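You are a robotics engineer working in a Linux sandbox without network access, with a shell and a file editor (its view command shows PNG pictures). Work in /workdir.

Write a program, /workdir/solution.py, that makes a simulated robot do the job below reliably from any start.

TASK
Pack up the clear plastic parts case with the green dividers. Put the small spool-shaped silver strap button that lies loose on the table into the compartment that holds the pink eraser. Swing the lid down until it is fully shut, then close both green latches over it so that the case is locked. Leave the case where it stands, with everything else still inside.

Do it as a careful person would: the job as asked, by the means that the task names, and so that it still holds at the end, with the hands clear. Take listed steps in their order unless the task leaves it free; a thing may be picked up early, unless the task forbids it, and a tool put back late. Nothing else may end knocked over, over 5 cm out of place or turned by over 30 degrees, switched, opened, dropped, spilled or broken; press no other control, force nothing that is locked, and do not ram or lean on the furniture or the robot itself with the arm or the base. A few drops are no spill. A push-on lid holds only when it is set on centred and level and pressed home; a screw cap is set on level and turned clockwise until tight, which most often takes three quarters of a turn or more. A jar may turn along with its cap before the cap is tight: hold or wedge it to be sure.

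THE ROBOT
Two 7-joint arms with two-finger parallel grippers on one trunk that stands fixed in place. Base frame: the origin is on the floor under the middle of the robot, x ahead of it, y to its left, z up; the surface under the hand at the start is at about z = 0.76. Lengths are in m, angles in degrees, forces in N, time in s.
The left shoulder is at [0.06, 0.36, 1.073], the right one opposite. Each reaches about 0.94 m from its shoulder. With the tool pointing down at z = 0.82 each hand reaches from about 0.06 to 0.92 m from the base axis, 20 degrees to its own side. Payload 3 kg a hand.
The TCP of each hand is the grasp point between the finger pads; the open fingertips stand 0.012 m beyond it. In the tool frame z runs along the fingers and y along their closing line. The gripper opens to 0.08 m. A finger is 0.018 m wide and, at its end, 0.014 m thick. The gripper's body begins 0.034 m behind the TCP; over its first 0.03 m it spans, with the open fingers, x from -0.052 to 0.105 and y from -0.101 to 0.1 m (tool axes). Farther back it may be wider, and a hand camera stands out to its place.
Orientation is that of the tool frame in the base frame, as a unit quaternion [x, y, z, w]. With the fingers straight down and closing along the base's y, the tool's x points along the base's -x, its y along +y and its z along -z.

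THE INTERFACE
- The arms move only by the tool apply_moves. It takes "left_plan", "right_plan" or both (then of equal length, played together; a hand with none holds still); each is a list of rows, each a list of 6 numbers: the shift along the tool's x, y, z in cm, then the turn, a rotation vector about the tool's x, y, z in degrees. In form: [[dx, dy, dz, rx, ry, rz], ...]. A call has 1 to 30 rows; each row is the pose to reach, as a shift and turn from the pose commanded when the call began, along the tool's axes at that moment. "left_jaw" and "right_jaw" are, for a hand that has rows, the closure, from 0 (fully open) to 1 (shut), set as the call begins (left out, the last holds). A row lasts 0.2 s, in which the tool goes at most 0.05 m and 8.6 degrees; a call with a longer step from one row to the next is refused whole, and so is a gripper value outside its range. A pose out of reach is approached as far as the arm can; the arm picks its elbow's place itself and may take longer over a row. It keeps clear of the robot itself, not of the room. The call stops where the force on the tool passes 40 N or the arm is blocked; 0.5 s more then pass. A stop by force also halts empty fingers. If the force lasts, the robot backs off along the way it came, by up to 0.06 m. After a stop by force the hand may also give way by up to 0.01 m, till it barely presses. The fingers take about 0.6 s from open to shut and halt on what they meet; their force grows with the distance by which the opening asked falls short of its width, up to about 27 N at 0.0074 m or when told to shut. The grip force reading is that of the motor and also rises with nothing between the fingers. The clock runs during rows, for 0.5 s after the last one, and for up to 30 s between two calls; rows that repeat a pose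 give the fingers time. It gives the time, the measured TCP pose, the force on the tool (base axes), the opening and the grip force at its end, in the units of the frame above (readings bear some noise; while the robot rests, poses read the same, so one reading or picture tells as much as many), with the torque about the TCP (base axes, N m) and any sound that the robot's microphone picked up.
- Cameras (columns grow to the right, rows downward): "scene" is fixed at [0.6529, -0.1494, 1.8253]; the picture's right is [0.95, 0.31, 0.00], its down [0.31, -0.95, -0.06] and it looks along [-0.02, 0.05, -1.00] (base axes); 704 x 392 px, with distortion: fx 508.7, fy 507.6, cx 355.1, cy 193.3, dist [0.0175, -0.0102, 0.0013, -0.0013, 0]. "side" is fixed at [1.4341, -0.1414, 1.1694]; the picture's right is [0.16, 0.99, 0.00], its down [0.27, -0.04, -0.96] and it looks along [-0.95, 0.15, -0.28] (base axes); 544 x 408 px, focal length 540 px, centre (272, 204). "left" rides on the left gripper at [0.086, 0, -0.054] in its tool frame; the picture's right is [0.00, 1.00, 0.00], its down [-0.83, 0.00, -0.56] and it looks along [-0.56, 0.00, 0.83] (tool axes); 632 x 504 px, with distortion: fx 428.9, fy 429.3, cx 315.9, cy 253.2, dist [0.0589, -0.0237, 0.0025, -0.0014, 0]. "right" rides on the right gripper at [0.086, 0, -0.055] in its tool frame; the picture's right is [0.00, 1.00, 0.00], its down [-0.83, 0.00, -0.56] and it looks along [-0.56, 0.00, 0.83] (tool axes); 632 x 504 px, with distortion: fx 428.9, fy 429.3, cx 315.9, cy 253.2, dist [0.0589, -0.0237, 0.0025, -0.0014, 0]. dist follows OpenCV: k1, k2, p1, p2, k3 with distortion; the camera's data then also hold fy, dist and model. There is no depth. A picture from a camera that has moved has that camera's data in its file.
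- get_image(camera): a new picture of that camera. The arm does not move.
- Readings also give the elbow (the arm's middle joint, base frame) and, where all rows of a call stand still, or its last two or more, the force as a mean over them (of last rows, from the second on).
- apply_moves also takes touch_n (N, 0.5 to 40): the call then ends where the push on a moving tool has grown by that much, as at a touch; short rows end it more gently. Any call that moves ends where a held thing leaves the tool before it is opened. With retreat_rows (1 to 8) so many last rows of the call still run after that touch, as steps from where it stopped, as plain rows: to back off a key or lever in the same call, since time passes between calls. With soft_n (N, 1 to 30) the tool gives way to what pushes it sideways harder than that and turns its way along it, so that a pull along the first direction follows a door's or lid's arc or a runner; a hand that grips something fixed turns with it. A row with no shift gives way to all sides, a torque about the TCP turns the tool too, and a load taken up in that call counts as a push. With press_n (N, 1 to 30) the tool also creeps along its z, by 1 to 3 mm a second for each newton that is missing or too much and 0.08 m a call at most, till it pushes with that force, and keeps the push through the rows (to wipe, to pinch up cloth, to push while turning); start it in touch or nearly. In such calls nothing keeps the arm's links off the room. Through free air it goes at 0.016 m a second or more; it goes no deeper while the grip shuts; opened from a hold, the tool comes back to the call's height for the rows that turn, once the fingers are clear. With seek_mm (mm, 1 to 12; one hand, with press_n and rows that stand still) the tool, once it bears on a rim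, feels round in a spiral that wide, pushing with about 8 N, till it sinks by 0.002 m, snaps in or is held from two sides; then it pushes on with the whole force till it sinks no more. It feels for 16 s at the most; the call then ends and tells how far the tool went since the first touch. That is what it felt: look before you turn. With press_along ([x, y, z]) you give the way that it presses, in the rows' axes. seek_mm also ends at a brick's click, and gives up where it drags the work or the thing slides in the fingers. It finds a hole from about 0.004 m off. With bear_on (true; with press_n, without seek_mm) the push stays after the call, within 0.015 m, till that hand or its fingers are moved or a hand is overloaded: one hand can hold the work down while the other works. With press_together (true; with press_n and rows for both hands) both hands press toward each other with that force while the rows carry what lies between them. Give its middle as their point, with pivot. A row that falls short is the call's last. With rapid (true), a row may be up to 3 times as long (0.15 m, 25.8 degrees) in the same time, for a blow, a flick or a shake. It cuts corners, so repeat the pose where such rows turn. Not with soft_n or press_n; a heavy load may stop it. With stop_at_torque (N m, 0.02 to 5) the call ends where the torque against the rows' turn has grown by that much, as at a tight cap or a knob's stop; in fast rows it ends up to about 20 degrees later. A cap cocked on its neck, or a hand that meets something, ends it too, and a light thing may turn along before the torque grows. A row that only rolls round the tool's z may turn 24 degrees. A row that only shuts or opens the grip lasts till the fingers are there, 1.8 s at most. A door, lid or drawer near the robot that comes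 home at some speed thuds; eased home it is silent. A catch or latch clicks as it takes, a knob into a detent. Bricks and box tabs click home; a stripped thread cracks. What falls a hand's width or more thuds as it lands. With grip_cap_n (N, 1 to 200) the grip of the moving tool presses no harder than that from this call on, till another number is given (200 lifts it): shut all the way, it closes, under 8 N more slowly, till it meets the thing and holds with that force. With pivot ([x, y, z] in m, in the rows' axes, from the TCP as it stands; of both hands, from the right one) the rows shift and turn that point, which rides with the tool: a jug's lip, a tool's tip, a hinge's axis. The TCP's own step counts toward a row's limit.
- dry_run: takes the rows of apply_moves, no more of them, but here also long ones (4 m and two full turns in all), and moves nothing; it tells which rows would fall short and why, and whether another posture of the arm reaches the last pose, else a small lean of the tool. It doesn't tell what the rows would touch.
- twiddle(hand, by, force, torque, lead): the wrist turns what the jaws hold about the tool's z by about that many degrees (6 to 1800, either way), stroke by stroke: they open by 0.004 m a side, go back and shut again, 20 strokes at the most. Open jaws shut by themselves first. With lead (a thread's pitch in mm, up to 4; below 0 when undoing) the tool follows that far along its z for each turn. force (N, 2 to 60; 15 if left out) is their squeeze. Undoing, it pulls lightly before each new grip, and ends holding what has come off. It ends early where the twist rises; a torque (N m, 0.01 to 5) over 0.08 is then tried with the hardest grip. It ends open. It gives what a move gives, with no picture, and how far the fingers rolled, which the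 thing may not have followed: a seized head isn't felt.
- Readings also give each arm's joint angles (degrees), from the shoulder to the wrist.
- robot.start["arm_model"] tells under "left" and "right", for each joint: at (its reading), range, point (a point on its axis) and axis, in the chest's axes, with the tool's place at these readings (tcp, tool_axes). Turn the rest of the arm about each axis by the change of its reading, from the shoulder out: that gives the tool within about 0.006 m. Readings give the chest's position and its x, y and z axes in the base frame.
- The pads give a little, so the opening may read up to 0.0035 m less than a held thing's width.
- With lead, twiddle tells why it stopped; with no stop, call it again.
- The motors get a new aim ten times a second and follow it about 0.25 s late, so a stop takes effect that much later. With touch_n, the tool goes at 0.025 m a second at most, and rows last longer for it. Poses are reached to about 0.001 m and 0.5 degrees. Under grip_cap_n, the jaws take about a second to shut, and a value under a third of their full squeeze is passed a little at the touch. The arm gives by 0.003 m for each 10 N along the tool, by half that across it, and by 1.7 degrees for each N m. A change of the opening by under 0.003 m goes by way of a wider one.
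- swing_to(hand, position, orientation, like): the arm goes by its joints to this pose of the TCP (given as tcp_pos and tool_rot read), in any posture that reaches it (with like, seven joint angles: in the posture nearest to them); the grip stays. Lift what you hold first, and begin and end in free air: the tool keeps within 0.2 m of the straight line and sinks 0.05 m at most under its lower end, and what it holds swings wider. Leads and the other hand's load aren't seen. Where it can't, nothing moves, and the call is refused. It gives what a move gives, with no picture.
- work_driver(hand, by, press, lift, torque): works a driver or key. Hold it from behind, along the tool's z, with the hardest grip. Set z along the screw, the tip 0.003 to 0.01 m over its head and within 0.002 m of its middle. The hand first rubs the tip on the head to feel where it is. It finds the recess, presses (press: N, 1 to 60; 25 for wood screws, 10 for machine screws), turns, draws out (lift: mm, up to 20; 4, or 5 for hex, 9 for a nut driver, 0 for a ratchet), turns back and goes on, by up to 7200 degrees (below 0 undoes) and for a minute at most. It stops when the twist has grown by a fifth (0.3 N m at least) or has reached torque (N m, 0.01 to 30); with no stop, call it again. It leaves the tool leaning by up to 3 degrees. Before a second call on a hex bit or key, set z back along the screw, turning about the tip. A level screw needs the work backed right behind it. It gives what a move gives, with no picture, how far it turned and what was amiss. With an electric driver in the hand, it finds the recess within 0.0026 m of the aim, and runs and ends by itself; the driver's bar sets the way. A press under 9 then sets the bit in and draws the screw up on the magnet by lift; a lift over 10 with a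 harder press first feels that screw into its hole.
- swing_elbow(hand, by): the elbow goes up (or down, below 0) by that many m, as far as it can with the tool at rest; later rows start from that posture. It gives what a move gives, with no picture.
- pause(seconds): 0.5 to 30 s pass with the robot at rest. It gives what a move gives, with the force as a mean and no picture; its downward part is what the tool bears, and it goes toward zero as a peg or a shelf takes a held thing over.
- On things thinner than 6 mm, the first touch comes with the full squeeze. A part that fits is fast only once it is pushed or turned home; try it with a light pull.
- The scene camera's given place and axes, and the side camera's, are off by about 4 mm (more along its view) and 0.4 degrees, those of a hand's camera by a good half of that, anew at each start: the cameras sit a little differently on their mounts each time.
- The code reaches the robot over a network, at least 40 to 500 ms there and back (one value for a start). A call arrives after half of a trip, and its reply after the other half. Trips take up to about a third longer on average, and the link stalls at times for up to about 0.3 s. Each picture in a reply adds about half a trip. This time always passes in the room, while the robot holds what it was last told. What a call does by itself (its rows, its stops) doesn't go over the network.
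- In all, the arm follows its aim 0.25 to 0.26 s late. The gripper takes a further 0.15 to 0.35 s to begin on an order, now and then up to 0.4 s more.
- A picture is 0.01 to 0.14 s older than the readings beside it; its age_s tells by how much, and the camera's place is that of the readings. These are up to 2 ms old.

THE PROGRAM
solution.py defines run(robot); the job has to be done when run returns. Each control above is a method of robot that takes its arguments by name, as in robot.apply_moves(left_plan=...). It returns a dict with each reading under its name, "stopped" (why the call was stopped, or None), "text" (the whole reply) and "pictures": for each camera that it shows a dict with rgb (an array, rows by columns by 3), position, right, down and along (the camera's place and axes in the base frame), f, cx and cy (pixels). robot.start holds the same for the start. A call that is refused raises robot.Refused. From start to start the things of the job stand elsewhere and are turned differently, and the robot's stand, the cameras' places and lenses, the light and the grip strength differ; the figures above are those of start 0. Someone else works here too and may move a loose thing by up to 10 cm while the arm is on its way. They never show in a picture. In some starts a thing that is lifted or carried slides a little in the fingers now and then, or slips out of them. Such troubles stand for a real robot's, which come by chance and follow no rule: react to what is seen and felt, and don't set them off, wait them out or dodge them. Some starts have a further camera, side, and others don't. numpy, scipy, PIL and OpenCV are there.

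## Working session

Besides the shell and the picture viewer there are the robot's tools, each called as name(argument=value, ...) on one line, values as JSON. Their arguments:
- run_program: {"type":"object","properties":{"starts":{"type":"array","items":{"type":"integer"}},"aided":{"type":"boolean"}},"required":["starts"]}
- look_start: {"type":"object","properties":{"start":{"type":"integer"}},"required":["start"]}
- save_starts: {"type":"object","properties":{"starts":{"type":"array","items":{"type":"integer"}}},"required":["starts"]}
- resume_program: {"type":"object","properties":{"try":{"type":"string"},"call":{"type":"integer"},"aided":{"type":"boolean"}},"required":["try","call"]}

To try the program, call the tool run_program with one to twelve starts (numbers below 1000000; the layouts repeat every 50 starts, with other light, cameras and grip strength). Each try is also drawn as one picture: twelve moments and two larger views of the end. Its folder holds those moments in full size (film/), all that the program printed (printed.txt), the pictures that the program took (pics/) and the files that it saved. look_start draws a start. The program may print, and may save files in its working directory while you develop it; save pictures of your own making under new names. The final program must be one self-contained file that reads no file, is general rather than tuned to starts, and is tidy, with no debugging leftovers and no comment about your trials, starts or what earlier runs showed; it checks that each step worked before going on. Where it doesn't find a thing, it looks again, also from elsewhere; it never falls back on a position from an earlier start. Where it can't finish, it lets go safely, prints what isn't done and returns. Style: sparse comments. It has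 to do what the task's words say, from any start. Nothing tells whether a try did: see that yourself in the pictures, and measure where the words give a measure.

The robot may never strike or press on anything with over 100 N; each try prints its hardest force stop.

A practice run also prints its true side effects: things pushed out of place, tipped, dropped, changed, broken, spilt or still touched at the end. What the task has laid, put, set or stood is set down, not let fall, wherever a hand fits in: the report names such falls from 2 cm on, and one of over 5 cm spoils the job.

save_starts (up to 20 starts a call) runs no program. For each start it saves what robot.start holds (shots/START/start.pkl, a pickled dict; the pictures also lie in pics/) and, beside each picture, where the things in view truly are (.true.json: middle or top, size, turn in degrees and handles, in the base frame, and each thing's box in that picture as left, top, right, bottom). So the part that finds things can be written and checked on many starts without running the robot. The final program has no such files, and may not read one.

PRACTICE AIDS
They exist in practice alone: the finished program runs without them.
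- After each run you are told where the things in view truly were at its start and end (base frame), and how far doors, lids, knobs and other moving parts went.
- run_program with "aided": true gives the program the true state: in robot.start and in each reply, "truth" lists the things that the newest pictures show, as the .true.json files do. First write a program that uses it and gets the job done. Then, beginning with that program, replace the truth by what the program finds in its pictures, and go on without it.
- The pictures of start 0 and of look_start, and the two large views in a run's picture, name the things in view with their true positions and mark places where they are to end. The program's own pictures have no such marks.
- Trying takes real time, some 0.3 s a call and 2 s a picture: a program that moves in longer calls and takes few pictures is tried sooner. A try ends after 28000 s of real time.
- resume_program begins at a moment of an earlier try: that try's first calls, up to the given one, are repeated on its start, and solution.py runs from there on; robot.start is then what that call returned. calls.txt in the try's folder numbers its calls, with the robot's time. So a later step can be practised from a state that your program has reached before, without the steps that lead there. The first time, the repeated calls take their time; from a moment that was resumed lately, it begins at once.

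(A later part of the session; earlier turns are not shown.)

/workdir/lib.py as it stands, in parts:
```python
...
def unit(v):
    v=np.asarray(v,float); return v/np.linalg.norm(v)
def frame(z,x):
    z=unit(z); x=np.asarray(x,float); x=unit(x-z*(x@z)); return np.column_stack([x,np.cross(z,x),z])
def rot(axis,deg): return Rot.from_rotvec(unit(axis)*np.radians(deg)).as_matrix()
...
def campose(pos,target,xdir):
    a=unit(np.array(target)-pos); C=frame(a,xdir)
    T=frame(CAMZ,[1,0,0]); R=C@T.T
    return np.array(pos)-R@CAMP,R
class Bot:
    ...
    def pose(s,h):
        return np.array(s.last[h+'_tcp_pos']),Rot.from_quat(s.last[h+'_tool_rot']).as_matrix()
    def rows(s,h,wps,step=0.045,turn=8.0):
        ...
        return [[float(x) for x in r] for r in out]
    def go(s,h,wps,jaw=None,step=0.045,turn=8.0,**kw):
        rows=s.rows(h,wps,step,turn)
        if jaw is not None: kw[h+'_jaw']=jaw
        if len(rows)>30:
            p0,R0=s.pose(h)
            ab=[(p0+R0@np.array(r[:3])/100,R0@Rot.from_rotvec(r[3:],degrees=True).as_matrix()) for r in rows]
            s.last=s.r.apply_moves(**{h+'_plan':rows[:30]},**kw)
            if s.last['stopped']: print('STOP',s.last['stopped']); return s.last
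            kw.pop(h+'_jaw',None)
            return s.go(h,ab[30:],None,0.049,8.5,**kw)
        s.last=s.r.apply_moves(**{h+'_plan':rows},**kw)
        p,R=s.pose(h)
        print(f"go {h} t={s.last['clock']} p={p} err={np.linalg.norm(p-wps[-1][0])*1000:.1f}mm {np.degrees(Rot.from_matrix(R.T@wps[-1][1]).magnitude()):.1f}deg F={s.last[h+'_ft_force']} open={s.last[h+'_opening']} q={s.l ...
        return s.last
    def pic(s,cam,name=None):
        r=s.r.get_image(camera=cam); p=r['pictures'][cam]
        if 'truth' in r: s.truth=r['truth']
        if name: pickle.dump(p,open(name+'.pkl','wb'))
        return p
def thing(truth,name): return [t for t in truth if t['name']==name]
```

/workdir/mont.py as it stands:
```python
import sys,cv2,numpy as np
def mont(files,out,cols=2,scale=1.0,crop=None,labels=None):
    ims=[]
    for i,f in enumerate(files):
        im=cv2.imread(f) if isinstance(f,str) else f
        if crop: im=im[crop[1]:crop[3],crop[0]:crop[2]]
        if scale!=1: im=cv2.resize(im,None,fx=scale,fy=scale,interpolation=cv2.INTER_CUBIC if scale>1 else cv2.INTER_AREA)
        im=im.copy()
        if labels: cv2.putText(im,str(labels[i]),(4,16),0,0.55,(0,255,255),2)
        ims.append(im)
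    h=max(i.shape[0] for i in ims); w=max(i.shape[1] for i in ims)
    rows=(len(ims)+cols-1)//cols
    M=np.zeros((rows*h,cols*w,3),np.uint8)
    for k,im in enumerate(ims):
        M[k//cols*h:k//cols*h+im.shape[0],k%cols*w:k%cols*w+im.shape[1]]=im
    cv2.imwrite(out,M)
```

View /workdir/v/a.png

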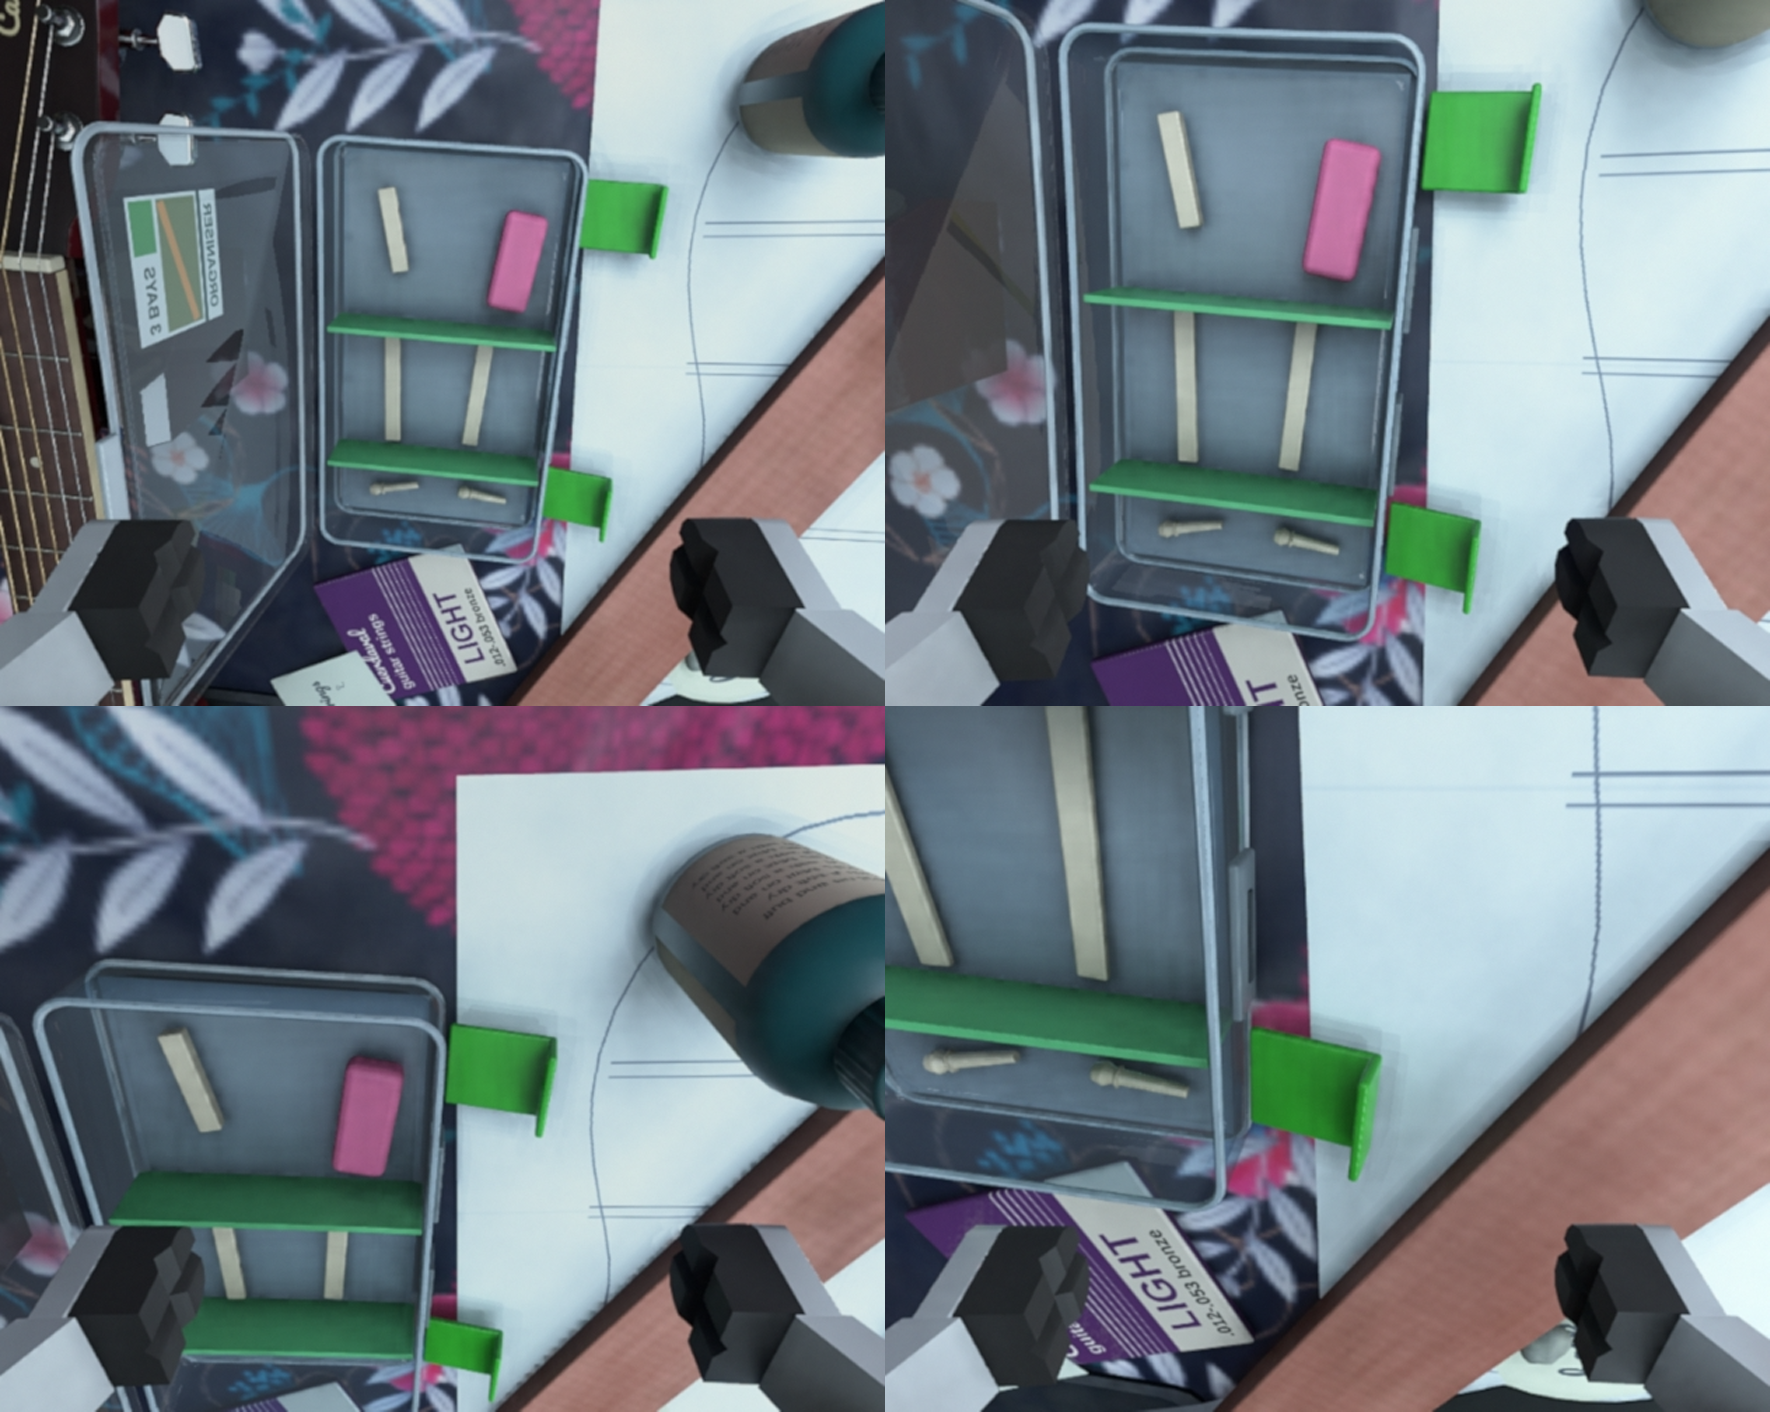

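```bash
cd /workdir; R=runs/004_start0; python -c "
from mont import *
mont(['$R/pics/016_side.png','$R/pics/018_side.png','$R/pics/022_left.png','shots/0/pics/000_side.png'],'v/a.png',2,1.4)
"; tail -c +1 $R/printed.txt | grep -o "^{'stopped.\{400\}"
```

```text
{'stopped': None, 'text': 'left hand would fall short: row 2 (row 2: the arm would meet the other arm; short by 0.12 m and 0.0 degrees; no clear posture reaches the last pose from here)', 'left hand would fall short': 'row 2 (row 2: the arm would meet the other arm; short by 0.12 m and 0.0 degrees; no clear posture reaches the last pose from here)', 'truth': [{'name': 'strap button', 'centre': [0.853, 0.21
```

View /workdir/v/a.png

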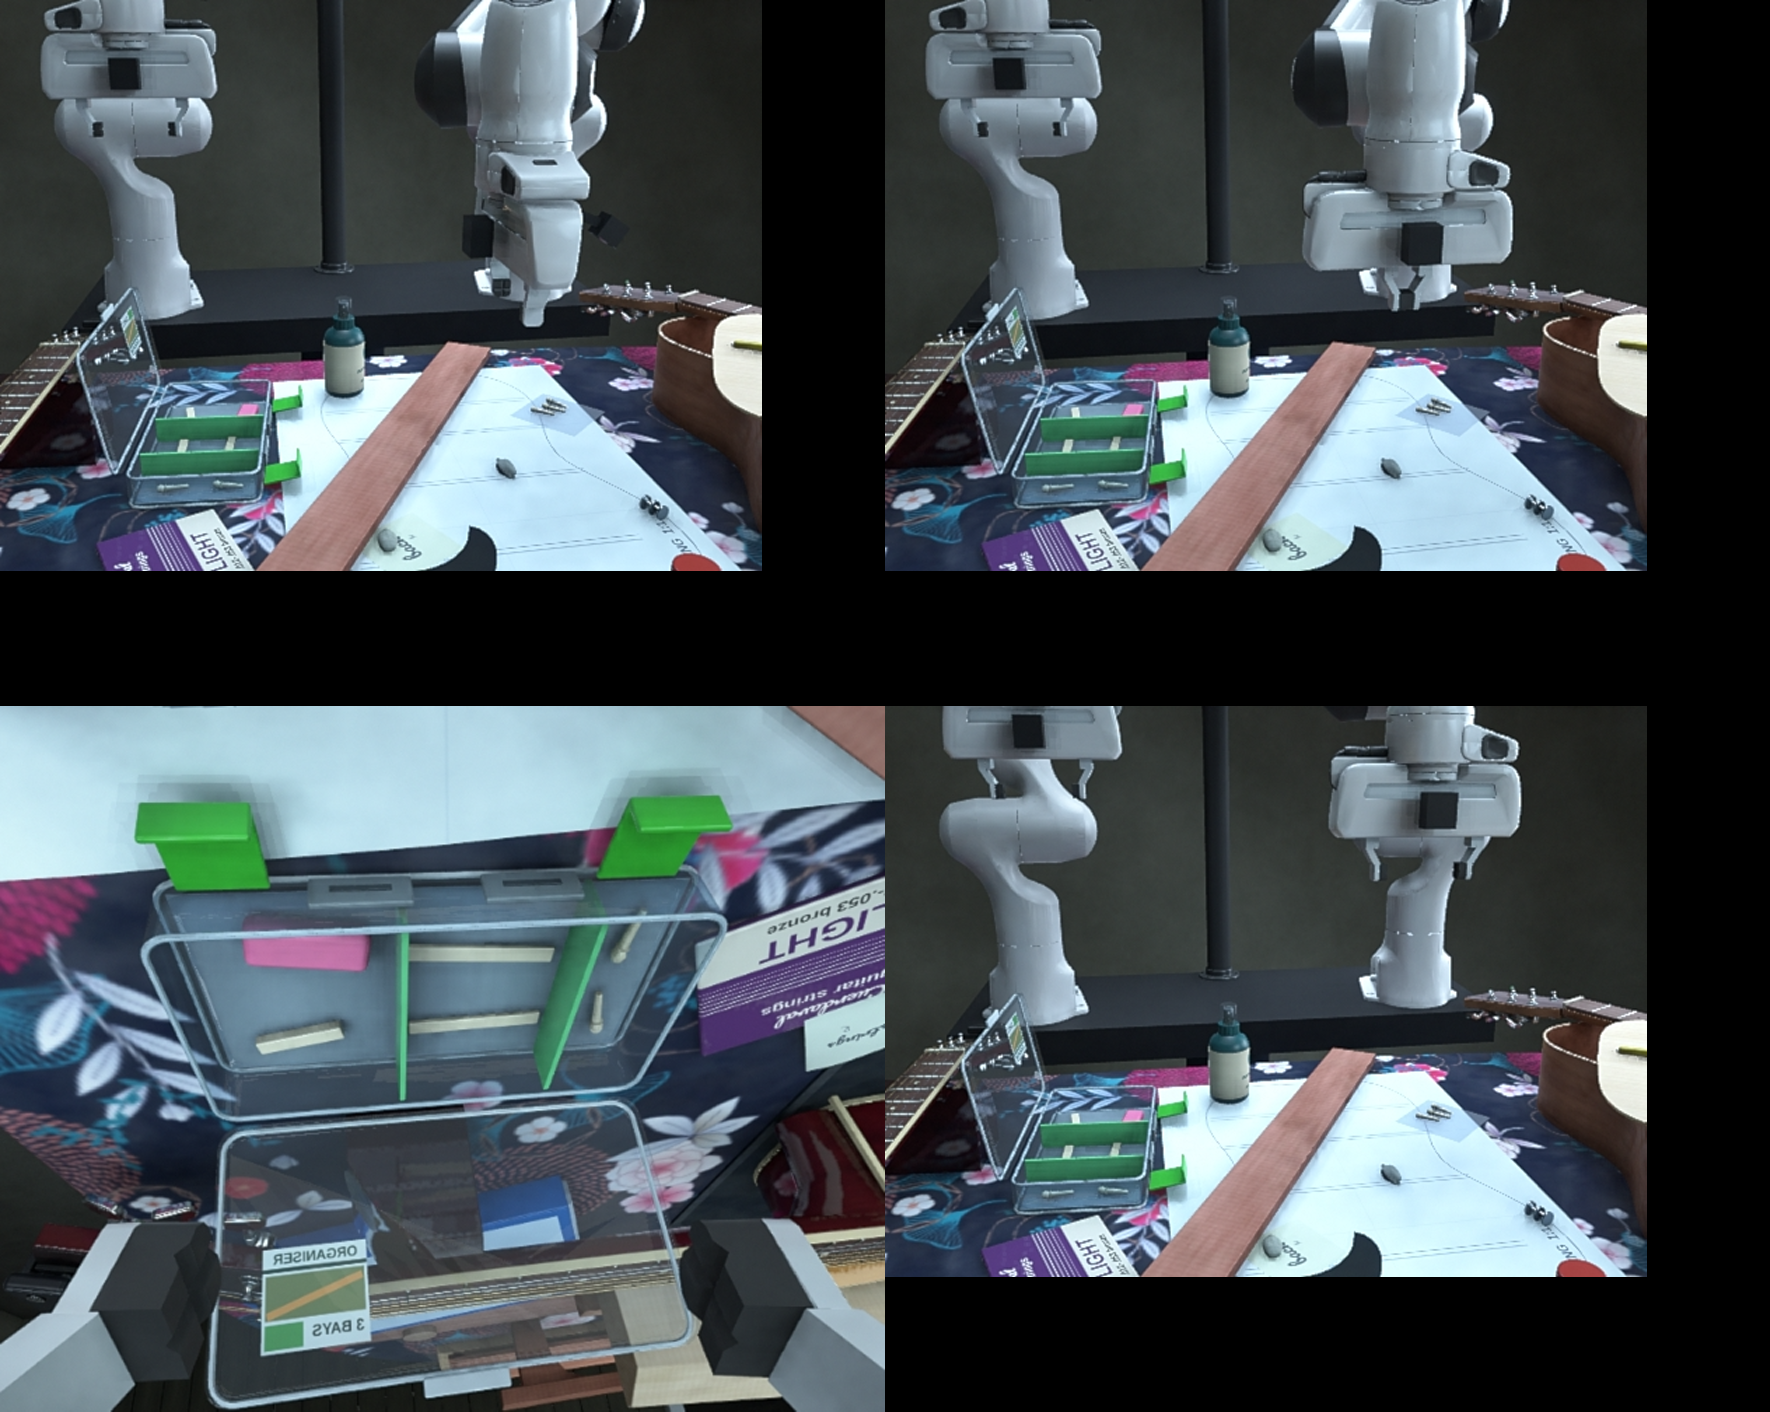

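```bash
cd /workdir; cat >> lib.py <<'E'
def project(p,P):
    d=np.asarray(P,float)-p['position']
    z=d@p['along']; x=(d@p['right'])/z; y=(d@p['down'])/z
    k1,k2,p1,p2,k3=p.get('dist',np.zeros(5)); r2=x*x+y*y; g=1+k1*r2+k2*r2*r2+k3*r2**3
    xd=x*g+2*p1*x*y+p2*(r2+2*x*x); yd=y*g+p1*(r2+2*y*y)+2*p2*x*y
    return np.stack([p['f']*xd+p['cx'],p.get('fy',p['f'])*yd+p['cy']],-1)
def ray(p,uv):
    K=np.array([[p['f'],0,p['cx']],[0,p.get('fy',p['f']),p['cy']],[0,0,1]])
    n=cv2.undistortPoints(np.asarray(uv,float).reshape(-1,1,2),K,np.array(p.get('dist',np.zeros(5)),float)).reshape(-1,2)
    return n[:,:1]*p['right']+n[:,1:]*p['down']+p['along']
def onplane(p,uv,z):
    d=ray(p,uv); return p['position']+d*((z-p['position'][2])/d[:,2:])
def triang(obs):
    A=np.zeros((3,3));b=np.zeros(3)
    for p,uv in obs:
        d=unit(ray(p,[uv])[0]); M=np.eye(3)-np.outer(d,d); A+=M; b+=M@p['position']
    return np.linalg.solve(A,b)
E
cat > m1.py <<'E'
from lib import *
R='runs/004_start0/'
P={k:pickle.load(open(R+k+'.pkl','rb')) for k in 'abcdg'}
C=np.array([0.66,-0.216,0.76]); Rc=rot([0,0,1],-3.6)
def T(name,**o):
    off={'a':(0,0),'b':(885,0),'c':(0,706),'d':(885,706),'g':(0,706)}
    obs=[(P[k],(np.array(v)-off[k]+0.5)/1.4-0.5) for k,v in o.items()]
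    X=triang(obs); print(name,Rc.T@(X-C),[np.round(np.linalg.norm(project(p,X)-uv),1) for p,uv in obs])
T('nearlatch root -u',a=(588,180),b=(1431,91),c=(452,1024),g=(177,890))
T('nearlatch root +u',a=(580,248),b=(1424,189),c=(447,1102),g=(269,888))
T('nearlatch hooktip -u',a=(665,186),b=(1538,85),c=(555,1040),g=(138,836))
T('nearlatch hooktip +u',a=(655,258),b=(1526,193),c=(541,1135),g=(249,838))
T('farlatch root -u',a=(549,467),b=(1394,503),c=(430,1319),d=(1254,1030),g=(600,878))
T('farlatch root +u',a=(544,513),b=(1386,571),c=(425,1356),d=(1251,1126),g=(678,875))
T('farlatch hooktip -u',a=(610,478),b=(1478,520),c=(500,1332),d=(1378,1056),g=(641,828))
T('farlatch hooktip +u',a=(603,539),b=(1468,611),c=(494,1399),d=(1354,1178),g=(730,825))
T('div1 hinge top',a=(329,329),b=(1086,298),c=(111,1222),g=(403,1099))
T('div1 latch top',a=(555,348),b=(1392,325),c=(420,1232),g=(404,934))
T('div2 hinge top',a=(329,462),b=(1092,486),g=(546,1088))
T('div2 latch top',a=(536,483),b=(1374,523),d=(1204,1063),g=(604,927))
T('tab c1',a=(99,437),g=(425,1396))
T('tab c2',a=(108,522),g=(510,1388))
E
python m1.py
```

```text
nearlatch root -u [-0.1022  0.0656  0.0084] [np.float64(0.8), np.float64(2.6), np.float64(0.0), np.float64(2.1)]
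nearlatch root +u [-0.0684  0.0664  0.0092] [np.float64(0.7), np.float64(1.4), np.float64(0.6), np.float64(1.0)]
nearlatch hooktip -u [-0.1033  0.0997  0.0225] [np.float64(1.6), np.float64(1.7), np.float64(4.8), np.float64(6.3)]
nearlatch hooktip +u [-0.0687  0.1004  0.0275] [np.float64(0.7), np.float64(1.2), np.float64(0.3), np.float64(2.5)]
farlatch root -u [0.0624 0.0666 0.009 ] [np.float64(0.4), np.float64(0.8), np.float64(0.8), np.float64(2.3), np.float64(2.0)]
farlatch root +u [0.0962 0.0662 0.008 ] [np.float64(2.3), np.float64(1.1), np.float64(1.4), np.float64(4.4), np.float64(2.3)]
farlatch hooktip -u [0.0603 0.1004 0.0194] [np.float64(1.4), np.float64(2.2), np.float64(3.9), np.float64(6.0), np.float64(13.2)]
farlatch hooktip +u [0.0953 0.1003 0.0273] [np.float64(0.7), np.float64(0.4), np.float64(1.8), np.float64(2.4), np.float64(2.0)]
div1 hinge top [-0.0181 -0.0613  0.0281] [np.float64(0.6), np.float64(1.9), np.float64(1.9), np.float64(1.4)]
div1 latch top [-0.0189  0.059   0.029 ] [np.float64(0.5), np.float64(1.7), np.float64(1.1), np.float64(1.2)]
div2 hinge top [ 0.0634 -0.062   0.0264] [np.float64(0.6), np.float64(1.2), np.float64(0.6)]
div2 latch top [0.0617 0.0584 0.0287] [np.float64(0.6), np.float64(1.7), np.float64(2.2), np.float64(0.6)]
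tab c1 [-0.0195 -0.0988  0.1631] [np.float64(3.2), np.float64(2.2)]
tab c2 [ 0.0179 -0.1016  0.1622] [np.float64(10.5), np.float64(7.7)]
```

```bash
cd /workdir; python - <<'E'
s=open('lib.py').read()
s=s.replace("def go(s,h,wps,jaw=None,step=0.045,turn=8.0,**kw):\n        rows=s.rows(h,wps,step,turn)","def go(s,h,wps,jaw=None,step=0.045,turn=8.0,settle=1,**kw):\n        rows=s.rows(h,wps,step,turn); rows+=rows[-1:]*settle")
s=s.replace("return s.go(h,ab[30:],None,0.049,8.5,**kw)","return s.go(h,ab[30:],None,0.049,8.5,0,**kw)")
s=s.replace("""stop={s.last['stopped']}")""","""stop={s.last['stopped']}",*[l for l in s.last['text'].split('\\n') if not l.startswith(('left_','right_','chest','clock','left joints','right joints'))])
        if 'truth' in s.last: print('    ',[(t['name'][-5:],t.get('now') if 'now' in t else (t['centre'],t['yaw'])) for t in s.last['truth'] if t['name'] in ('parts case','parts case lid','green latch','strap button')])""")
open('lib.py','w').write(s)
E
cat > exp.py <<'E'
def run(robot):
    b=Bot(robot)
    c=np.array(thing(robot.start['truth'],'parts case')[0]['centre'])*[1,1,0]+[0,0,0.76]; Rc=rot([0,0,1],-3.6)
    W=lambda u,v,w:c+Rc@np.array([u,v,w])
    D=np.array([0,0,-1.]); U,V=Rc[:,0],Rc[:,1]
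    b.pic('scene')
    R=frame(D,V)
    def arc(a,r=0.108,n=0.009):
        a=np.radians(a); return W(0.03,-0.065+r*np.cos(a)-n*np.sin(a)-0.009,0.034+r*np.sin(a)+n*np.cos(a)+0.012),R
    p,_=arc(112)
    b.go('right',[(p+[0,0,0.09],R),(p,R)],jaw=1)
    for a0 in range(110,10,-10):
        b.go('right',[arc(a0-5),arc(a0-10)],settle=0)
    b.pic('side')
    b.go('right',[arc(5),arc(2)])
    for i in range(3):
        p,_=b.pose('right')
        b.go('right',[(p-[0,0,0.006],R)],step=0.002,touch_n=4+4*i)
    b.pic('side')
    p,_=b.pose('right')
    b.go('right',[(p+[0,0,0.05],R)])
    # far latch
    R=rot(U,-20)@frame(D,-U)
    def tip(v,w):  # leading tip edge
        return W(0.079,v,w)+R@np.array([0,0.014,-0.012]),R
    b.go('right',[tip(0.108,0.09),tip(0.108,0.006)])
    b.pic('side')
    for a in (80,70,60,50,40,30,20,10,5,0,-5,-10):
        t=np.radians(a)
        v=0.067+0.037*np.sin(t)+0.0015*np.cos(t); w=0.010+0.037*np.cos(t)
        b.go('right',[tip(v-0.0035,w-0.010)],step=0.004,touch_n=12)
        if a in (40,0): b.pic('side')
    b.go('right',[tip(0.09,0.04),tip(0.09,0.12)])
    b.pic('side');b.pic('right')
E
cat lib.py exp.py > solution.py
```

```text
(no output)
```

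run_program(starts=[0], aided=true)

```text
start 0: the program ran to its end; ended at 46 s after 38 calls; force stops 1, the hardest at 40 N; side effects: pebble was pushed out of place; picture: runs/005_start0/film.png
truly, at the start (base frame, m): strap button middle [0.853, 0.21, 0.767], turned 20.0 degrees; parts case middle [0.66, -0.216, 0.777], turned 176.0 degrees; parts case lid middle [0.655, -0.299, 0.857], turned to 100.0 degrees (shut 0.0, open 115.0); green latch middle [0.744, -0.131, 0.776], turned to 80.0 degrees (shut 0.0, open 80.0); green latch middle [0.581, -0.121, 0.776], turned to 80.0 degrees (shut 0.0, open 80.0); spray cap middle [0.526, -0.051, 0.876], turned 180.0 degrees; spray button middle [0.526, -0.051, 0.877], slid to -0.0 (shut 0.0, open 0.004); bridge pin middle [0.631, 0.183, 0.765], turned -124.0 degrees; bridge pin middle [0.624, 0.199, 0.765], turned -130.0 degrees; bridge pin middle [0.61, 0.208, 0.765], turned -144.0 degrees; sheet of plastic film middle [0.632, 0.201, 0.76], its own corners [[0.636, 0.261, 0.76], [0.572, 0.205, 0.761], [0.629, 0.141, 0.76], [0.692, 0.198, 0.761]], 100% lying open; tuner power key middle [0.429, -0.349, 0.843], slid to -0.0 (shut 0.0, open 0.002); spare neck tuning key middle [0.519, 0.341, 0.843], turned to 0.0 degrees (shut 0.0, open 360.0); pebble middle [0.756, 0.095, 0.766], turned -172.0 degrees; clip-on tuner middle [0.432, -0.365, 0.825], turned 176.0 degrees; spare neck tuning key middle [0.484, 0.328, 0.837], turned to 0.0 degrees (shut 0.0, open 360.0)
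truly, at the end (base frame, m): strap button middle [0.865, 0.193, 0.767], turned 18.0 degrees; parts case middle [0.648, -0.242, 0.777], turned 168.0 degrees; parts case lid middle [0.648, -0.242, 0.801], turned to -0.0 degrees (shut 0.0, open 115.0); green latch middle [0.744, -0.174, 0.782], turned to 63.7 degrees (shut 0.0, open 80.0); green latch middle [0.584, -0.137, 0.776], turned to 80.0 degrees (shut 0.0, open 80.0); long mahogany plank middle [0.787, -0.052, 0.769], turned 152.0 degrees; bridge pin middle [0.742, -0.23, 0.767], turned -112.0 degrees; bone saddle middle [0.673, -0.225, 0.765], turned 164.0 degrees; pebble middle [0.868, -0.049, 0.765], turned 144.0 degrees; paper note middle [0.868, -0.045, 0.761], its own corners [[0.884, 0.004, 0.76], [0.819, -0.027, 0.761], [0.852, -0.095, 0.76], [0.917, -0.064, 0.76]], 100% lying open; back bracing plan middle [0.759, 0.038, 0.76], its own corners [[1.037, 0.22, 0.76], [0.491, 0.234, 0.76], [0.482, -0.143, 0.761], [1.028, -0.157, 0.76]], 100% lying open; pink eraser middle [0.6, -0.195, 0.77], turned 160.0 degrees; string pack middle [0.858, -0.234, 0.762], turned -158.0 degrees; bridge pin middle [0.731, -0.283, 0.767], turned -92.0 degrees; bone saddle middle [0.664, -0.274, 0.765], turned 170.0 degrees; pebble middle [0.763, 0.082, 0.766], turned -174.0 degrees
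truly, parts that move: parts case lid turns from 0 (shut) to 115 (open) degrees: 100 at the start, -0 to 100 on the way, -0 at the end; green latch turns from 0 (shut) to 80 (open) degrees: 80 at the start, 80 to 80 on the way, 80 at the end; green latch turns from 0 (shut) to 80 (open) degrees: 80 at the start, 80 to 80 on the way, 80 at the end; spray button slides from 0 (shut) to 4 (open) mm: -0 at the start, -0 to -0 on the way, -0 at the end; tuner power key slides from 0 (shut) to 2 (open) mm: -0 at the start, -0 to -0 on the way, -0 at the end; spare neck tuning key turns from 0 (shut) to 360 (open) degrees: 0 at the start, 0 to 0 on the way, 0 at the end; spare neck tuning key turns from 0 (shut) to 360 (open) degrees: 0 at the start, 0 to 0 on the way, 0 at the end; high e string tuning key turns from 0 (shut) to 360 (open) degrees: -0 at the start, -0 to -0 on the way, -0 at the end
[18.2, 58.2, 7.8, 68.0, -27.1, 65.7, 40.3] stop=None stops so far: 1, the hardest at 40 N
     [('utton', ([0.865, 0.193, 0.767], 18.0)), (' case', ([0.657, -0.226, 0.777], 173.0)), ('e lid', -0.0), ('latch', 59.0), ('latch', 80.0)]
go right t=37.3 p=[ 0.7444 -0.1275  0.8008] err=1.3mm 0.3deg F=[-0.2, 0.3, -1.0] open=0.0 q=[17.7, 57.5, 7.7, 68.9, -27.0, 66.0, 39.7] stop=None stops so far: 1, the hardest at 40 N
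     [('utton', ([0.865, 0.193, 0.767], 18.0)), (' case', ([0.655, -0.23, 0.777], 172.0)), ('e lid', -0.0), ('latch', 58.8), ('latch', 80.0)]
go right t=38.6 p=[ 0.7442 -0.1319  0.8035] err=0.8mm 0.3deg F=[0.1, 1.8, 0.7] open=0.0 q=[17.3, 56.4, 7.6, 70.5, -27.2, 64.8, 39.9] stop=None stops so far: 1, the hardest at 40 N
     [('utton', ([0.865, 0.193, 0.767], 18.0)), (' case', ([0.654, -0.232, 0.777], 171.0)), ('e lid', -0.0), ('latch', 56.7), ('latch', 80.0)]
go right t=39.7 p=[ 0.7441 -0.1359  0.8031] err=0.4mm 0.3deg F=[-0.2, -0.2, 0.0] open=0.0 q=[17.0, 56.4, 7.6, 70.6, -26.9, 65.1, 39.5] stop=None stops so far: 1, the hardest at 40 N
     [('utton', ([0.865, 0.193, 0.767], 18.0)), (' case', ([0.653, -0.235, 0.777], 170.0)), ('e lid', -0.0), ('latch', 60.0), ('latch', 80.0)]
go right t=40.9 p=[ 0.7439 -0.138   0.8049] err=1.7mm 0.3deg F=[-0.2, 1.0, 0.0] open=0.0 q=[16.8, 56.1, 7.6, 71.0, -26.9, 65.0, 39.4] stop=None stops so far: 1, the hardest at 40 N
     [('utton', ([0.865, 0.193, 0.767], 18.0)), (' case', ([0.653, -0.235, 0.777], 170.0)), ('e lid', -0.0), ('latch', 57.4), ('latch', 80.0)]
go right t=42.5 p=[ 0.7442 -0.1413  0.8034] err=0.9mm 0.5deg F=[0.4, 0.9, 1.0] open=0.0 q=[16.5, 55.5, 7.5, 72.3, -27.2, 63.6, 39.3] stop=None stops so far: 1, the hardest at 40 N
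     [('utton', ([0.865, 0.193, 0.767], 18.0)), (' case', ([0.651, -0.238, 0.777], 169.0)), ('e lid', -0.0), ('latch', 61.2), ('latch', 80.0)]
go right t=43.8 p=[ 0.743  -0.1458  0.8026] err=0.9mm 0.5deg F=[0.0, 0.5, 0.0] open=0.0 q=[16.5, 55.4, 7.2, 72.5, -27.3, 64.1, 39.5] stop=None stops so far: 1, the hardest at 40 N
     [('utton', ([0.865, 0.193, 0.767], 18.0)), (' case', ([0.648, -0.242, 0.777], 168.0)), ('e lid', -0.0), ('latch', 63.7), ('latch', 80.0)]
go right t=45.3 p=[ 0.7472 -0.1123  0.8882] err=2.9mm 0.6deg F=[-0.6, 0.3, -0.8] open=0.0 q=[18.7, 51.1, 8.2, 67.3, -24.9, 73.0, 37.6] stop=None stops so far: 1, the hardest at 40 N
     [('utton', ([0.865, 0.193, 0.767], 18.0)), (' case', ([0.648, -0.242, 0.777], 168.0)), ('e lid', -0.0), ('latch', 63.7), ('latch', 80.0)]
```

```bash
cd /workdir; R=runs/005_start0; sed -e 's/q=\[[^]]*\]//' -e "s/('utton', ([^)]*)), //" -e 's/open=0.0 //' $R/printed.txt | paste - - | cut -c1-300 | head -27
```

```text
go right t=4.0 p=[ 0.6865 -0.338   0.9034] err=5.0mm 0.2deg F=[-0.4, -0.6, -0.9]  stop=None	     [(' case', ([0.66, -0.216, 0.777], 176.0)), ('e lid', 100.0), ('latch', 80.0), ('latch', 80.0)]
go right t=5.1 p=[ 0.6812 -0.3214  0.9093] err=3.5mm 0.2deg F=[0.4, 0.5, -0.2]  stop=None	     [(' case', ([0.66, -0.216, 0.777], 176.0)), ('e lid', 98.7), ('latch', 80.0), ('latch', 80.0)]
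go right t=6.2 p=[ 0.6835 -0.3013  0.9132] err=1.6mm 0.5deg F=[-0.2, -1.3, 0.3]  stop=None	     [(' case', ([0.66, -0.216, 0.777], 176.0)), ('e lid', 90.0), ('latch', 80.0), ('latch', 80.0)]
go right t=7.4 p=[ 0.6856 -0.2818  0.9136] err=0.5mm 0.2deg F=[0.7, -0.7, 0.3]  stop=None	     [(' case', ([0.66, -0.216, 0.777], 176.0)), ('e lid', 79.8), ('latch', 80.0), ('latch', 80.0)]
go right t=8.5 p=[ 0.687  -0.2632  0.9116] err=1.0mm 0.1deg F=[-0.3, -0.4, -0.3]  stop=None	     [(' case', ([0.66, -0.216, 0.777], 176.0)), ('e lid', 69.8), ('latch', 80.0), ('latch', 80.0)]
go right t=9.6 p=[ 0.6876 -0.2454  0.906 ] err=2.1mm 0.2deg F=[0.1, 0.0, -0.4]  stop=None	     [(' case', ([0.66, -0.216, 0.777], 176.0)), ('e lid', 60.0), ('latch', 80.0), ('latch', 80.0)]
go right t=10.7 p=[ 0.6911 -0.2302  0.8929] err=2.6mm 0.3deg F=[0.5, -0.9, 0.5]  stop=None	     [(' case', ([0.66, -0.216, 0.777], 176.0)), ('e lid', 49.1), ('latch', 80.0), ('latch', 80.0)]
go right t=11.8 p=[ 0.6884 -0.215   0.8839] err=2.3mm 0.3deg F=[0.0, -0.4, -0.2]  stop=None	     [(' case', ([0.66, -0.216, 0.777], 176.0)), ('e lid', 40.1), ('latch', 80.0), ('latch', 80.0)]
go right t=12.9 p=[ 0.6904 -0.2023  0.8659] err=2.0mm 0.2deg F=[-0.8, -0.1, 0.4]  stop=None	     [(' case', ([0.66, -0.216, 0.777], 176.0)), ('e lid', 28.3), ('latch', 80.0), ('latch', 80.0)]
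go right t=14.1 p=[ 0.6903 -0.1947  0.8517] err=1.7mm 0.4deg F=[-0.8, -0.5, 0.3]  stop=None	     [(' case', ([0.66, -0.216, 0.777], 176.0)), ('e lid', 19.8), ('latch', 80.0), ('latch', 80.0)]
go right t=15.2 p=[ 0.6928 -0.1861  0.8335] err=1.4mm 0.5deg F=[-0.6, 0.6, -0.7]  stop=None	     [(' case', ([0.66, -0.216, 0.777], 176.0)), ('e lid', 9.4), ('latch', 80.0), ('latch', 80.0)]
go right t=16.8 p=[ 0.692  -0.1838  0.819 ] err=0.6mm 0.1deg F=[0.4, 0.3, -0.3]  stop=None	     [(' case', ([0.66, -0.216, 0.777], 176.0)), ('e lid', 1.6), ('latch', 80.0), ('latch', 80.0)]
go right t=18.3 p=[ 0.6914 -0.1842  0.8159] err=3.0mm 0.1deg F=[-0.9, 0.0, 0.3]  stop=stopped in row 4 (right hand): the force on the tool changed by as much as was asked; the commanded pose now lies on the row's line, as far along as the tool got heard: thud stopped in row 4 (right hand): the force
go right t=19.8 p=[ 0.6917 -0.1847  0.8159] err=6.0mm 0.2deg F=[0.4, -0.5, -0.5]  stop=stopped in row 4 (right hand): the force on the tool changed by as much as was asked; the commanded pose now lies on the row's line, as far along as the tool got stopped in row 4 (right hand): the force on the too
go right t=21.6 p=[ 0.6924 -0.1839  0.8158] err=6.0mm 0.4deg F=[-0.1, -0.6, 0.3]  stop=stopped in row 5 (right hand): the force on the tool changed by as much as was asked; the commanded pose now lies on the row's line, as far along as the tool got stopped in row 5 (right hand): the force on the too
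go right t=23.2 p=[ 0.6929 -0.1847  0.8672] err=1.7mm 0.2deg F=[0.0, 0.0, -0.6]  stop=None	     [(' case', ([0.661, -0.216, 0.777], 176.0)), ('e lid', -0.0), ('latch', 80.0), ('latch', 80.0)]
go right t=26.9 p=[ 0.747  -0.0924  0.777 ] err=5.7mm 0.6deg F=[-0.3, 0.5, 4.0]  stop=stopped in row 15 (right hand): the force on the tool passed its limit at 40 N (the readings are from after the stop); the commanded pose is now the measured one stops so far: 1, the hardest at 40 N stopped in row 
go right t=28.9 p=[ 0.7461 -0.1015  0.7775] err=5.1mm 0.3deg F=[0.5, 4.0, 7.3]  stop=None stops so far: 1, the hardest at 40 N	     [(' case', ([0.661, -0.216, 0.777], 176.0)), ('e lid', -0.0), ('latch', 80.0), ('latch', 80.0)]
go right t=30.2 p=[ 0.746  -0.1061  0.7774] err=2.0mm 0.1deg F=[0.4, 1.9, 3.8]  stop=None stops so far: 1, the hardest at 40 N	     [(' case', ([0.659, -0.219, 0.777], 175.0)), ('e lid', -0.0), ('latch', 78.8), ('latch', 80.0)]
go right t=31.6 p=[ 0.7462 -0.1102  0.7815] err=4.3mm 0.2deg F=[-0.1, 0.3, -0.1]  stop=None stops so far: 1, the hardest at 40 N	     [(' case', ([0.658, -0.222, 0.777], 175.0)), ('e lid', -0.0), ('latch', 72.8), ('latch', 80.0)]
go right t=33.1 p=[ 0.7455 -0.1111  0.7904] err=0.3mm 0.3deg F=[-0.1, 0.2, -0.3]  stop=None stops so far: 1, the hardest at 40 N	     [(' case', ([0.658, -0.222, 0.777], 174.0)), ('e lid', -0.0), ('latch', 68.1), ('latch', 80.0)]
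go right t=34.4 p=[ 0.7457 -0.1147  0.7949] err=0.8mm 0.5deg F=[0.1, 0.7, -0.3]  stop=None stops so far: 1, the hardest at 40 N	     [(' case', ([0.657, -0.224, 0.777], 174.0)), ('e lid', -0.0), ('latch', 62.6), ('latch', 80.0)]
go right t=36.0 p=[ 0.7449 -0.1201  0.7984] err=0.6mm 0.3deg F=[0.5, 1.0, 0.1]  stop=None stops so far: 1, the hardest at 40 N	     [(' case', ([0.657, -0.226, 0.777], 173.0)), ('e lid', -0.0), ('latch', 59.0), ('latch', 80.0)]
go right t=37.3 p=[ 0.7444 -0.1275  0.8008] err=1.3mm 0.3deg F=[-0.2, 0.3, -1.0]  stop=None stops so far: 1, the hardest at 40 N	     [(' case', ([0.655, -0.23, 0.777], 172.0)), ('e lid', -0.0), ('latch', 58.8), ('latch', 80.0)]
go right t=38.6 p=[ 0.7442 -0.1319  0.8035] err=0.8mm 0.3deg F=[0.1, 1.8, 0.7]  stop=None stops so far: 1, the hardest at 40 N	     [(' case', ([0.654, -0.232, 0.777], 171.0)), ('e lid', -0.0), ('latch', 56.7), ('latch', 80.0)]
go right t=39.7 p=[ 0.7441 -0.1359  0.8031] err=0.4mm 0.3deg F=[-0.2, -0.2, 0.0]  stop=None stops so far: 1, the hardest at 40 N	     [(' case', ([0.653, -0.235, 0.777], 170.0)), ('e lid', -0.0), ('latch', 60.0), ('latch', 80.0)]
go right t=40.9 p=[ 0.7439 -0.138   0.8049] err=1.7mm 0.3deg F=[-0.2, 1.0, 0.0]  stop=None stops so far: 1, the hardest at 40 N	     [(' case', ([0.653, -0.235, 0.777], 170.0)), ('e lid', -0.0), ('latch', 57.4), ('latch', 80.0)]
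```

View /workdir/runs/005_start0/film.png

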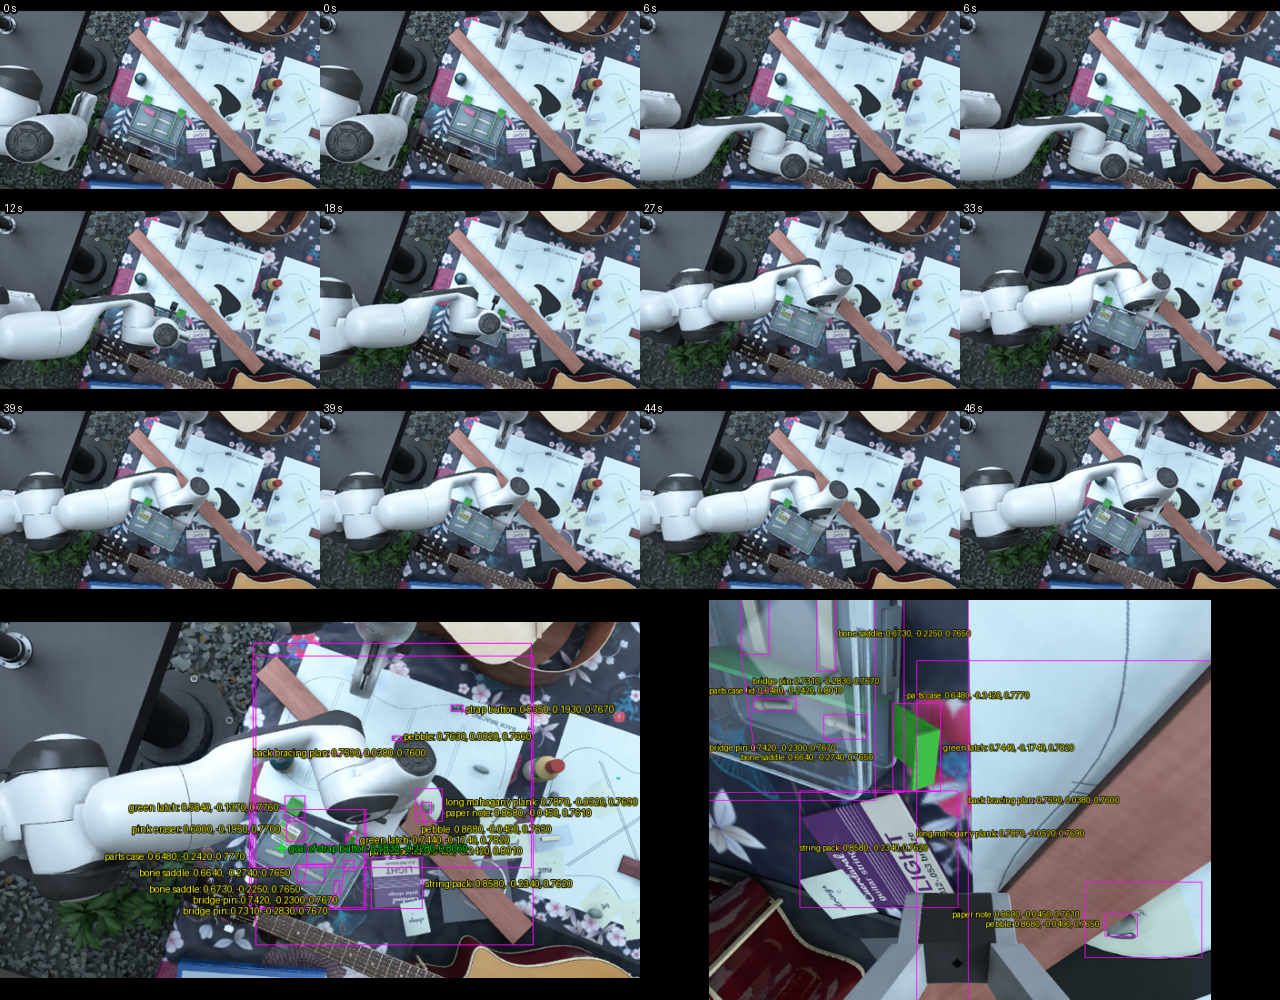

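```bash
cd /workdir; cat > exp.py <<'E'
def run(robot):
    b=Bot(robot)
    D=[0,0,-1]
    b.go('left',[([0.62,0.12,1.0],frame(D,[-1,0,0]))],settle=2)
    b.go('right',[campose([0.60,-0.2,1.02],[0.62,0.12,1.04],[0,0,1])],settle=2)
    for k,(x,j) in enumerate([([-1,0,0],0),([0,1,0],1),([1,0.01,0],1)]):
        b.go('left',[([0.62,0.12,1.0],frame(D,x))],jaw=j,settle=4)
        p=b.pic('right'); p['hand']=b.pose('left'); pickle.dump(p,open(f'h{k}.pkl','wb'))
E
cat lib.py exp.py > solution.py
```

```text
(no output)
```

run_program(starts=[0])

```text
start 0: the program ran to its end; ended at 16 s after 8 calls; force stops 0; side effects: parts case lid is still touched; picture: runs/006_start0/film.png
truly, at the start (base frame, m): strap button middle [0.853, 0.21, 0.767], turned 20.0 degrees; parts case middle [0.66, -0.216, 0.777], turned 176.0 degrees; parts case lid middle [0.655, -0.299, 0.857], turned to 100.0 degrees (shut 0.0, open 115.0); green latch middle [0.744, -0.131, 0.776], turned to 80.0 degrees (shut 0.0, open 80.0); green latch middle [0.581, -0.121, 0.776], turned to 80.0 degrees (shut 0.0, open 80.0); spray cap middle [0.526, -0.051, 0.876], turned 180.0 degrees; spray button middle [0.526, -0.051, 0.877], slid to -0.0 (shut 0.0, open 0.004); bridge pin middle [0.631, 0.183, 0.765], turned -124.0 degrees; bridge pin middle [0.624, 0.199, 0.765], turned -130.0 degrees; bridge pin middle [0.61, 0.208, 0.765], turned -144.0 degrees; sheet of plastic film middle [0.632, 0.201, 0.76], its own corners [[0.636, 0.261, 0.76], [0.572, 0.205, 0.761], [0.629, 0.141, 0.76], [0.692, 0.198, 0.761]], 100% lying open; tuner power key middle [0.429, -0.349, 0.843], slid to -0.0 (shut 0.0, open 0.002); spare neck tuning key middle [0.519, 0.341, 0.843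], turned to 0.0 degrees (shut 0.0, open 360.0); pebble middle [0.756, 0.095, 0.766], turned -172.0 degrees; clip-on tuner middle [0.432, -0.365, 0.825], turned 176.0 degrees; spare neck tuning key middle [0.484, 0.328, 0.837], turned to 0.0 degrees (shut 0.0, open 360.0)
truly, at the end (base frame, m): strap button middle [0.853, 0.21, 0.767], turned 20.0 degrees; parts case middle [0.662, -0.215, 0.777], turned 176.0 degrees; parts case lid middle [0.657, -0.298, 0.857], turned to 100.0 degrees (shut 0.0, open 115.0); green latch middle [0.746, -0.13, 0.776], turned to 80.0 degrees (shut 0.0, open 80.0); green latch middle [0.583, -0.12, 0.776], turned to 80.0 degrees (shut 0.0, open 80.0); spray cap middle [0.526, -0.051, 0.876], turned 180.0 degrees; spray button middle [0.526, -0.051, 0.877], slid to -0.0 (shut 0.0, open 0.004); polish spray bottle middle [0.526, -0.051, 0.812], turned 180.0 degrees; bridge pin middle [0.631, 0.183, 0.765], turned -124.0 degrees; bridge pin middle [0.624, 0.199, 0.765], turned -130.0 degrees; bridge pin middle [0.61, 0.208, 0.765], turned -144.0 degrees; sheet of plastic film middle [0.632, 0.201, 0.76], its own corners [[0.636, 0.261, 0.76], [0.572, 0.205, 0.761], [0.629, 0.141, 0.76], [0.692, 0.198, 0.761]], 100% lying open; pink eraser middle [0.607, -0.175, 0.77], turned 169.0 degrees; high e string tuning key middle [0.545, -0.321, 0.828], turned to -0.0 degrees (shut 0.0, open 360.0); pebble middle [0.756, 0.095, 0.766], turned -172.0 degrees; bone nut middle [0.591, -0.24, 0.767], turned -172.0 degrees
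truly, parts that move: parts case lid turns from 0 (shut) to 115 (open) degrees: 100 at the start, 99.6 to 100 on the way, 100 at the end; green latch turns from 0 (shut) to 80 (open) degrees: 80 at the start, 80 to 80 on the way, 80 at the end; green latch turns from 0 (shut) to 80 (open) degrees: 80 at the start, 80 to 80 on the way, 80 at the end; spray button slides from 0 (shut) to 4 (open) mm: -0 at the start, -0 to -0 on the way, -0 at the end; tuner power key slides from 0 (shut) to 2 (open) mm: -0 at the start, -0 to -0 on the way, -0 at the end; spare neck tuning key turns from 0 (shut) to 360 (open) degrees: 0 at the start, 0 to 0 on the way, 0 at the end; spare neck tuning key turns from 0 (shut) to 360 (open) degrees: 0 at the start, 0 to 0 on the way, 0 at the end; green latch turns from 0 (shut) to 80 (open) degrees: 80 at the start, 80 to 80 on the way, 80 at the end
go left t=1.4 p=[0.6186 0.1203 1.0015] err=2.1mm 0.1deg F=[0.7, 0.2, -0.6] open=0.0799 q=[18.1, 14.2, 5.5, 110.6, -1.6, 55.3, 24.3] stop=None
go right t=5.5 p=[ 0.5807 -0.137   1.0228] err=55.8mm 28.3deg F=[-0.2, 0.1, 0.4] open=0.0801 q=[-2.0, 31.8, 2.0, 113.1, 87.1, 111.1, 18.5] stop=stopped in row 17 (right hand): the arm was blocked (hand on something outside); the commanded pose is now the measured one the right wrist leant on something, up to 26 N stops so far: 1 stopped in row 17 (right hand): the arm was blocked (hand on something outside); the commanded pose is now the measured one
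go left t=7.2 p=[0.6195 0.12   1.    ] err=0.5mm 0.0deg F=[0.6, 0.3, 0.2] open=0.0799 q=[18.1, 14.5, 5.5, 110.4, -1.7, 55.2, 24.3] stop=None the right wrist leant on something, up to 9 N stops so far: 1
go left t=11.4 p=[0.62   0.1194 0.9998] err=0.6mm 0.2deg F=[-0.9, -0.3, -0.1] open=0.0 q=[9.2, 15.0, 15.1, 110.3, -4.8, 55.2, -63.4] stop=None the right wrist leant on something, up to 8 N stops so far: 1
go left t=15.6 p=[0.6211 0.1213 0.9999] err=1.7mm 0.1deg F=[-0.1, -0.5, -0.3] open=0.0 q=[-0.4, 16.0, 25.2, 110.1, -8.2, 55.6, -151.0] stop=None the right wrist leant on something, up to 9 N stops so far: 1
```

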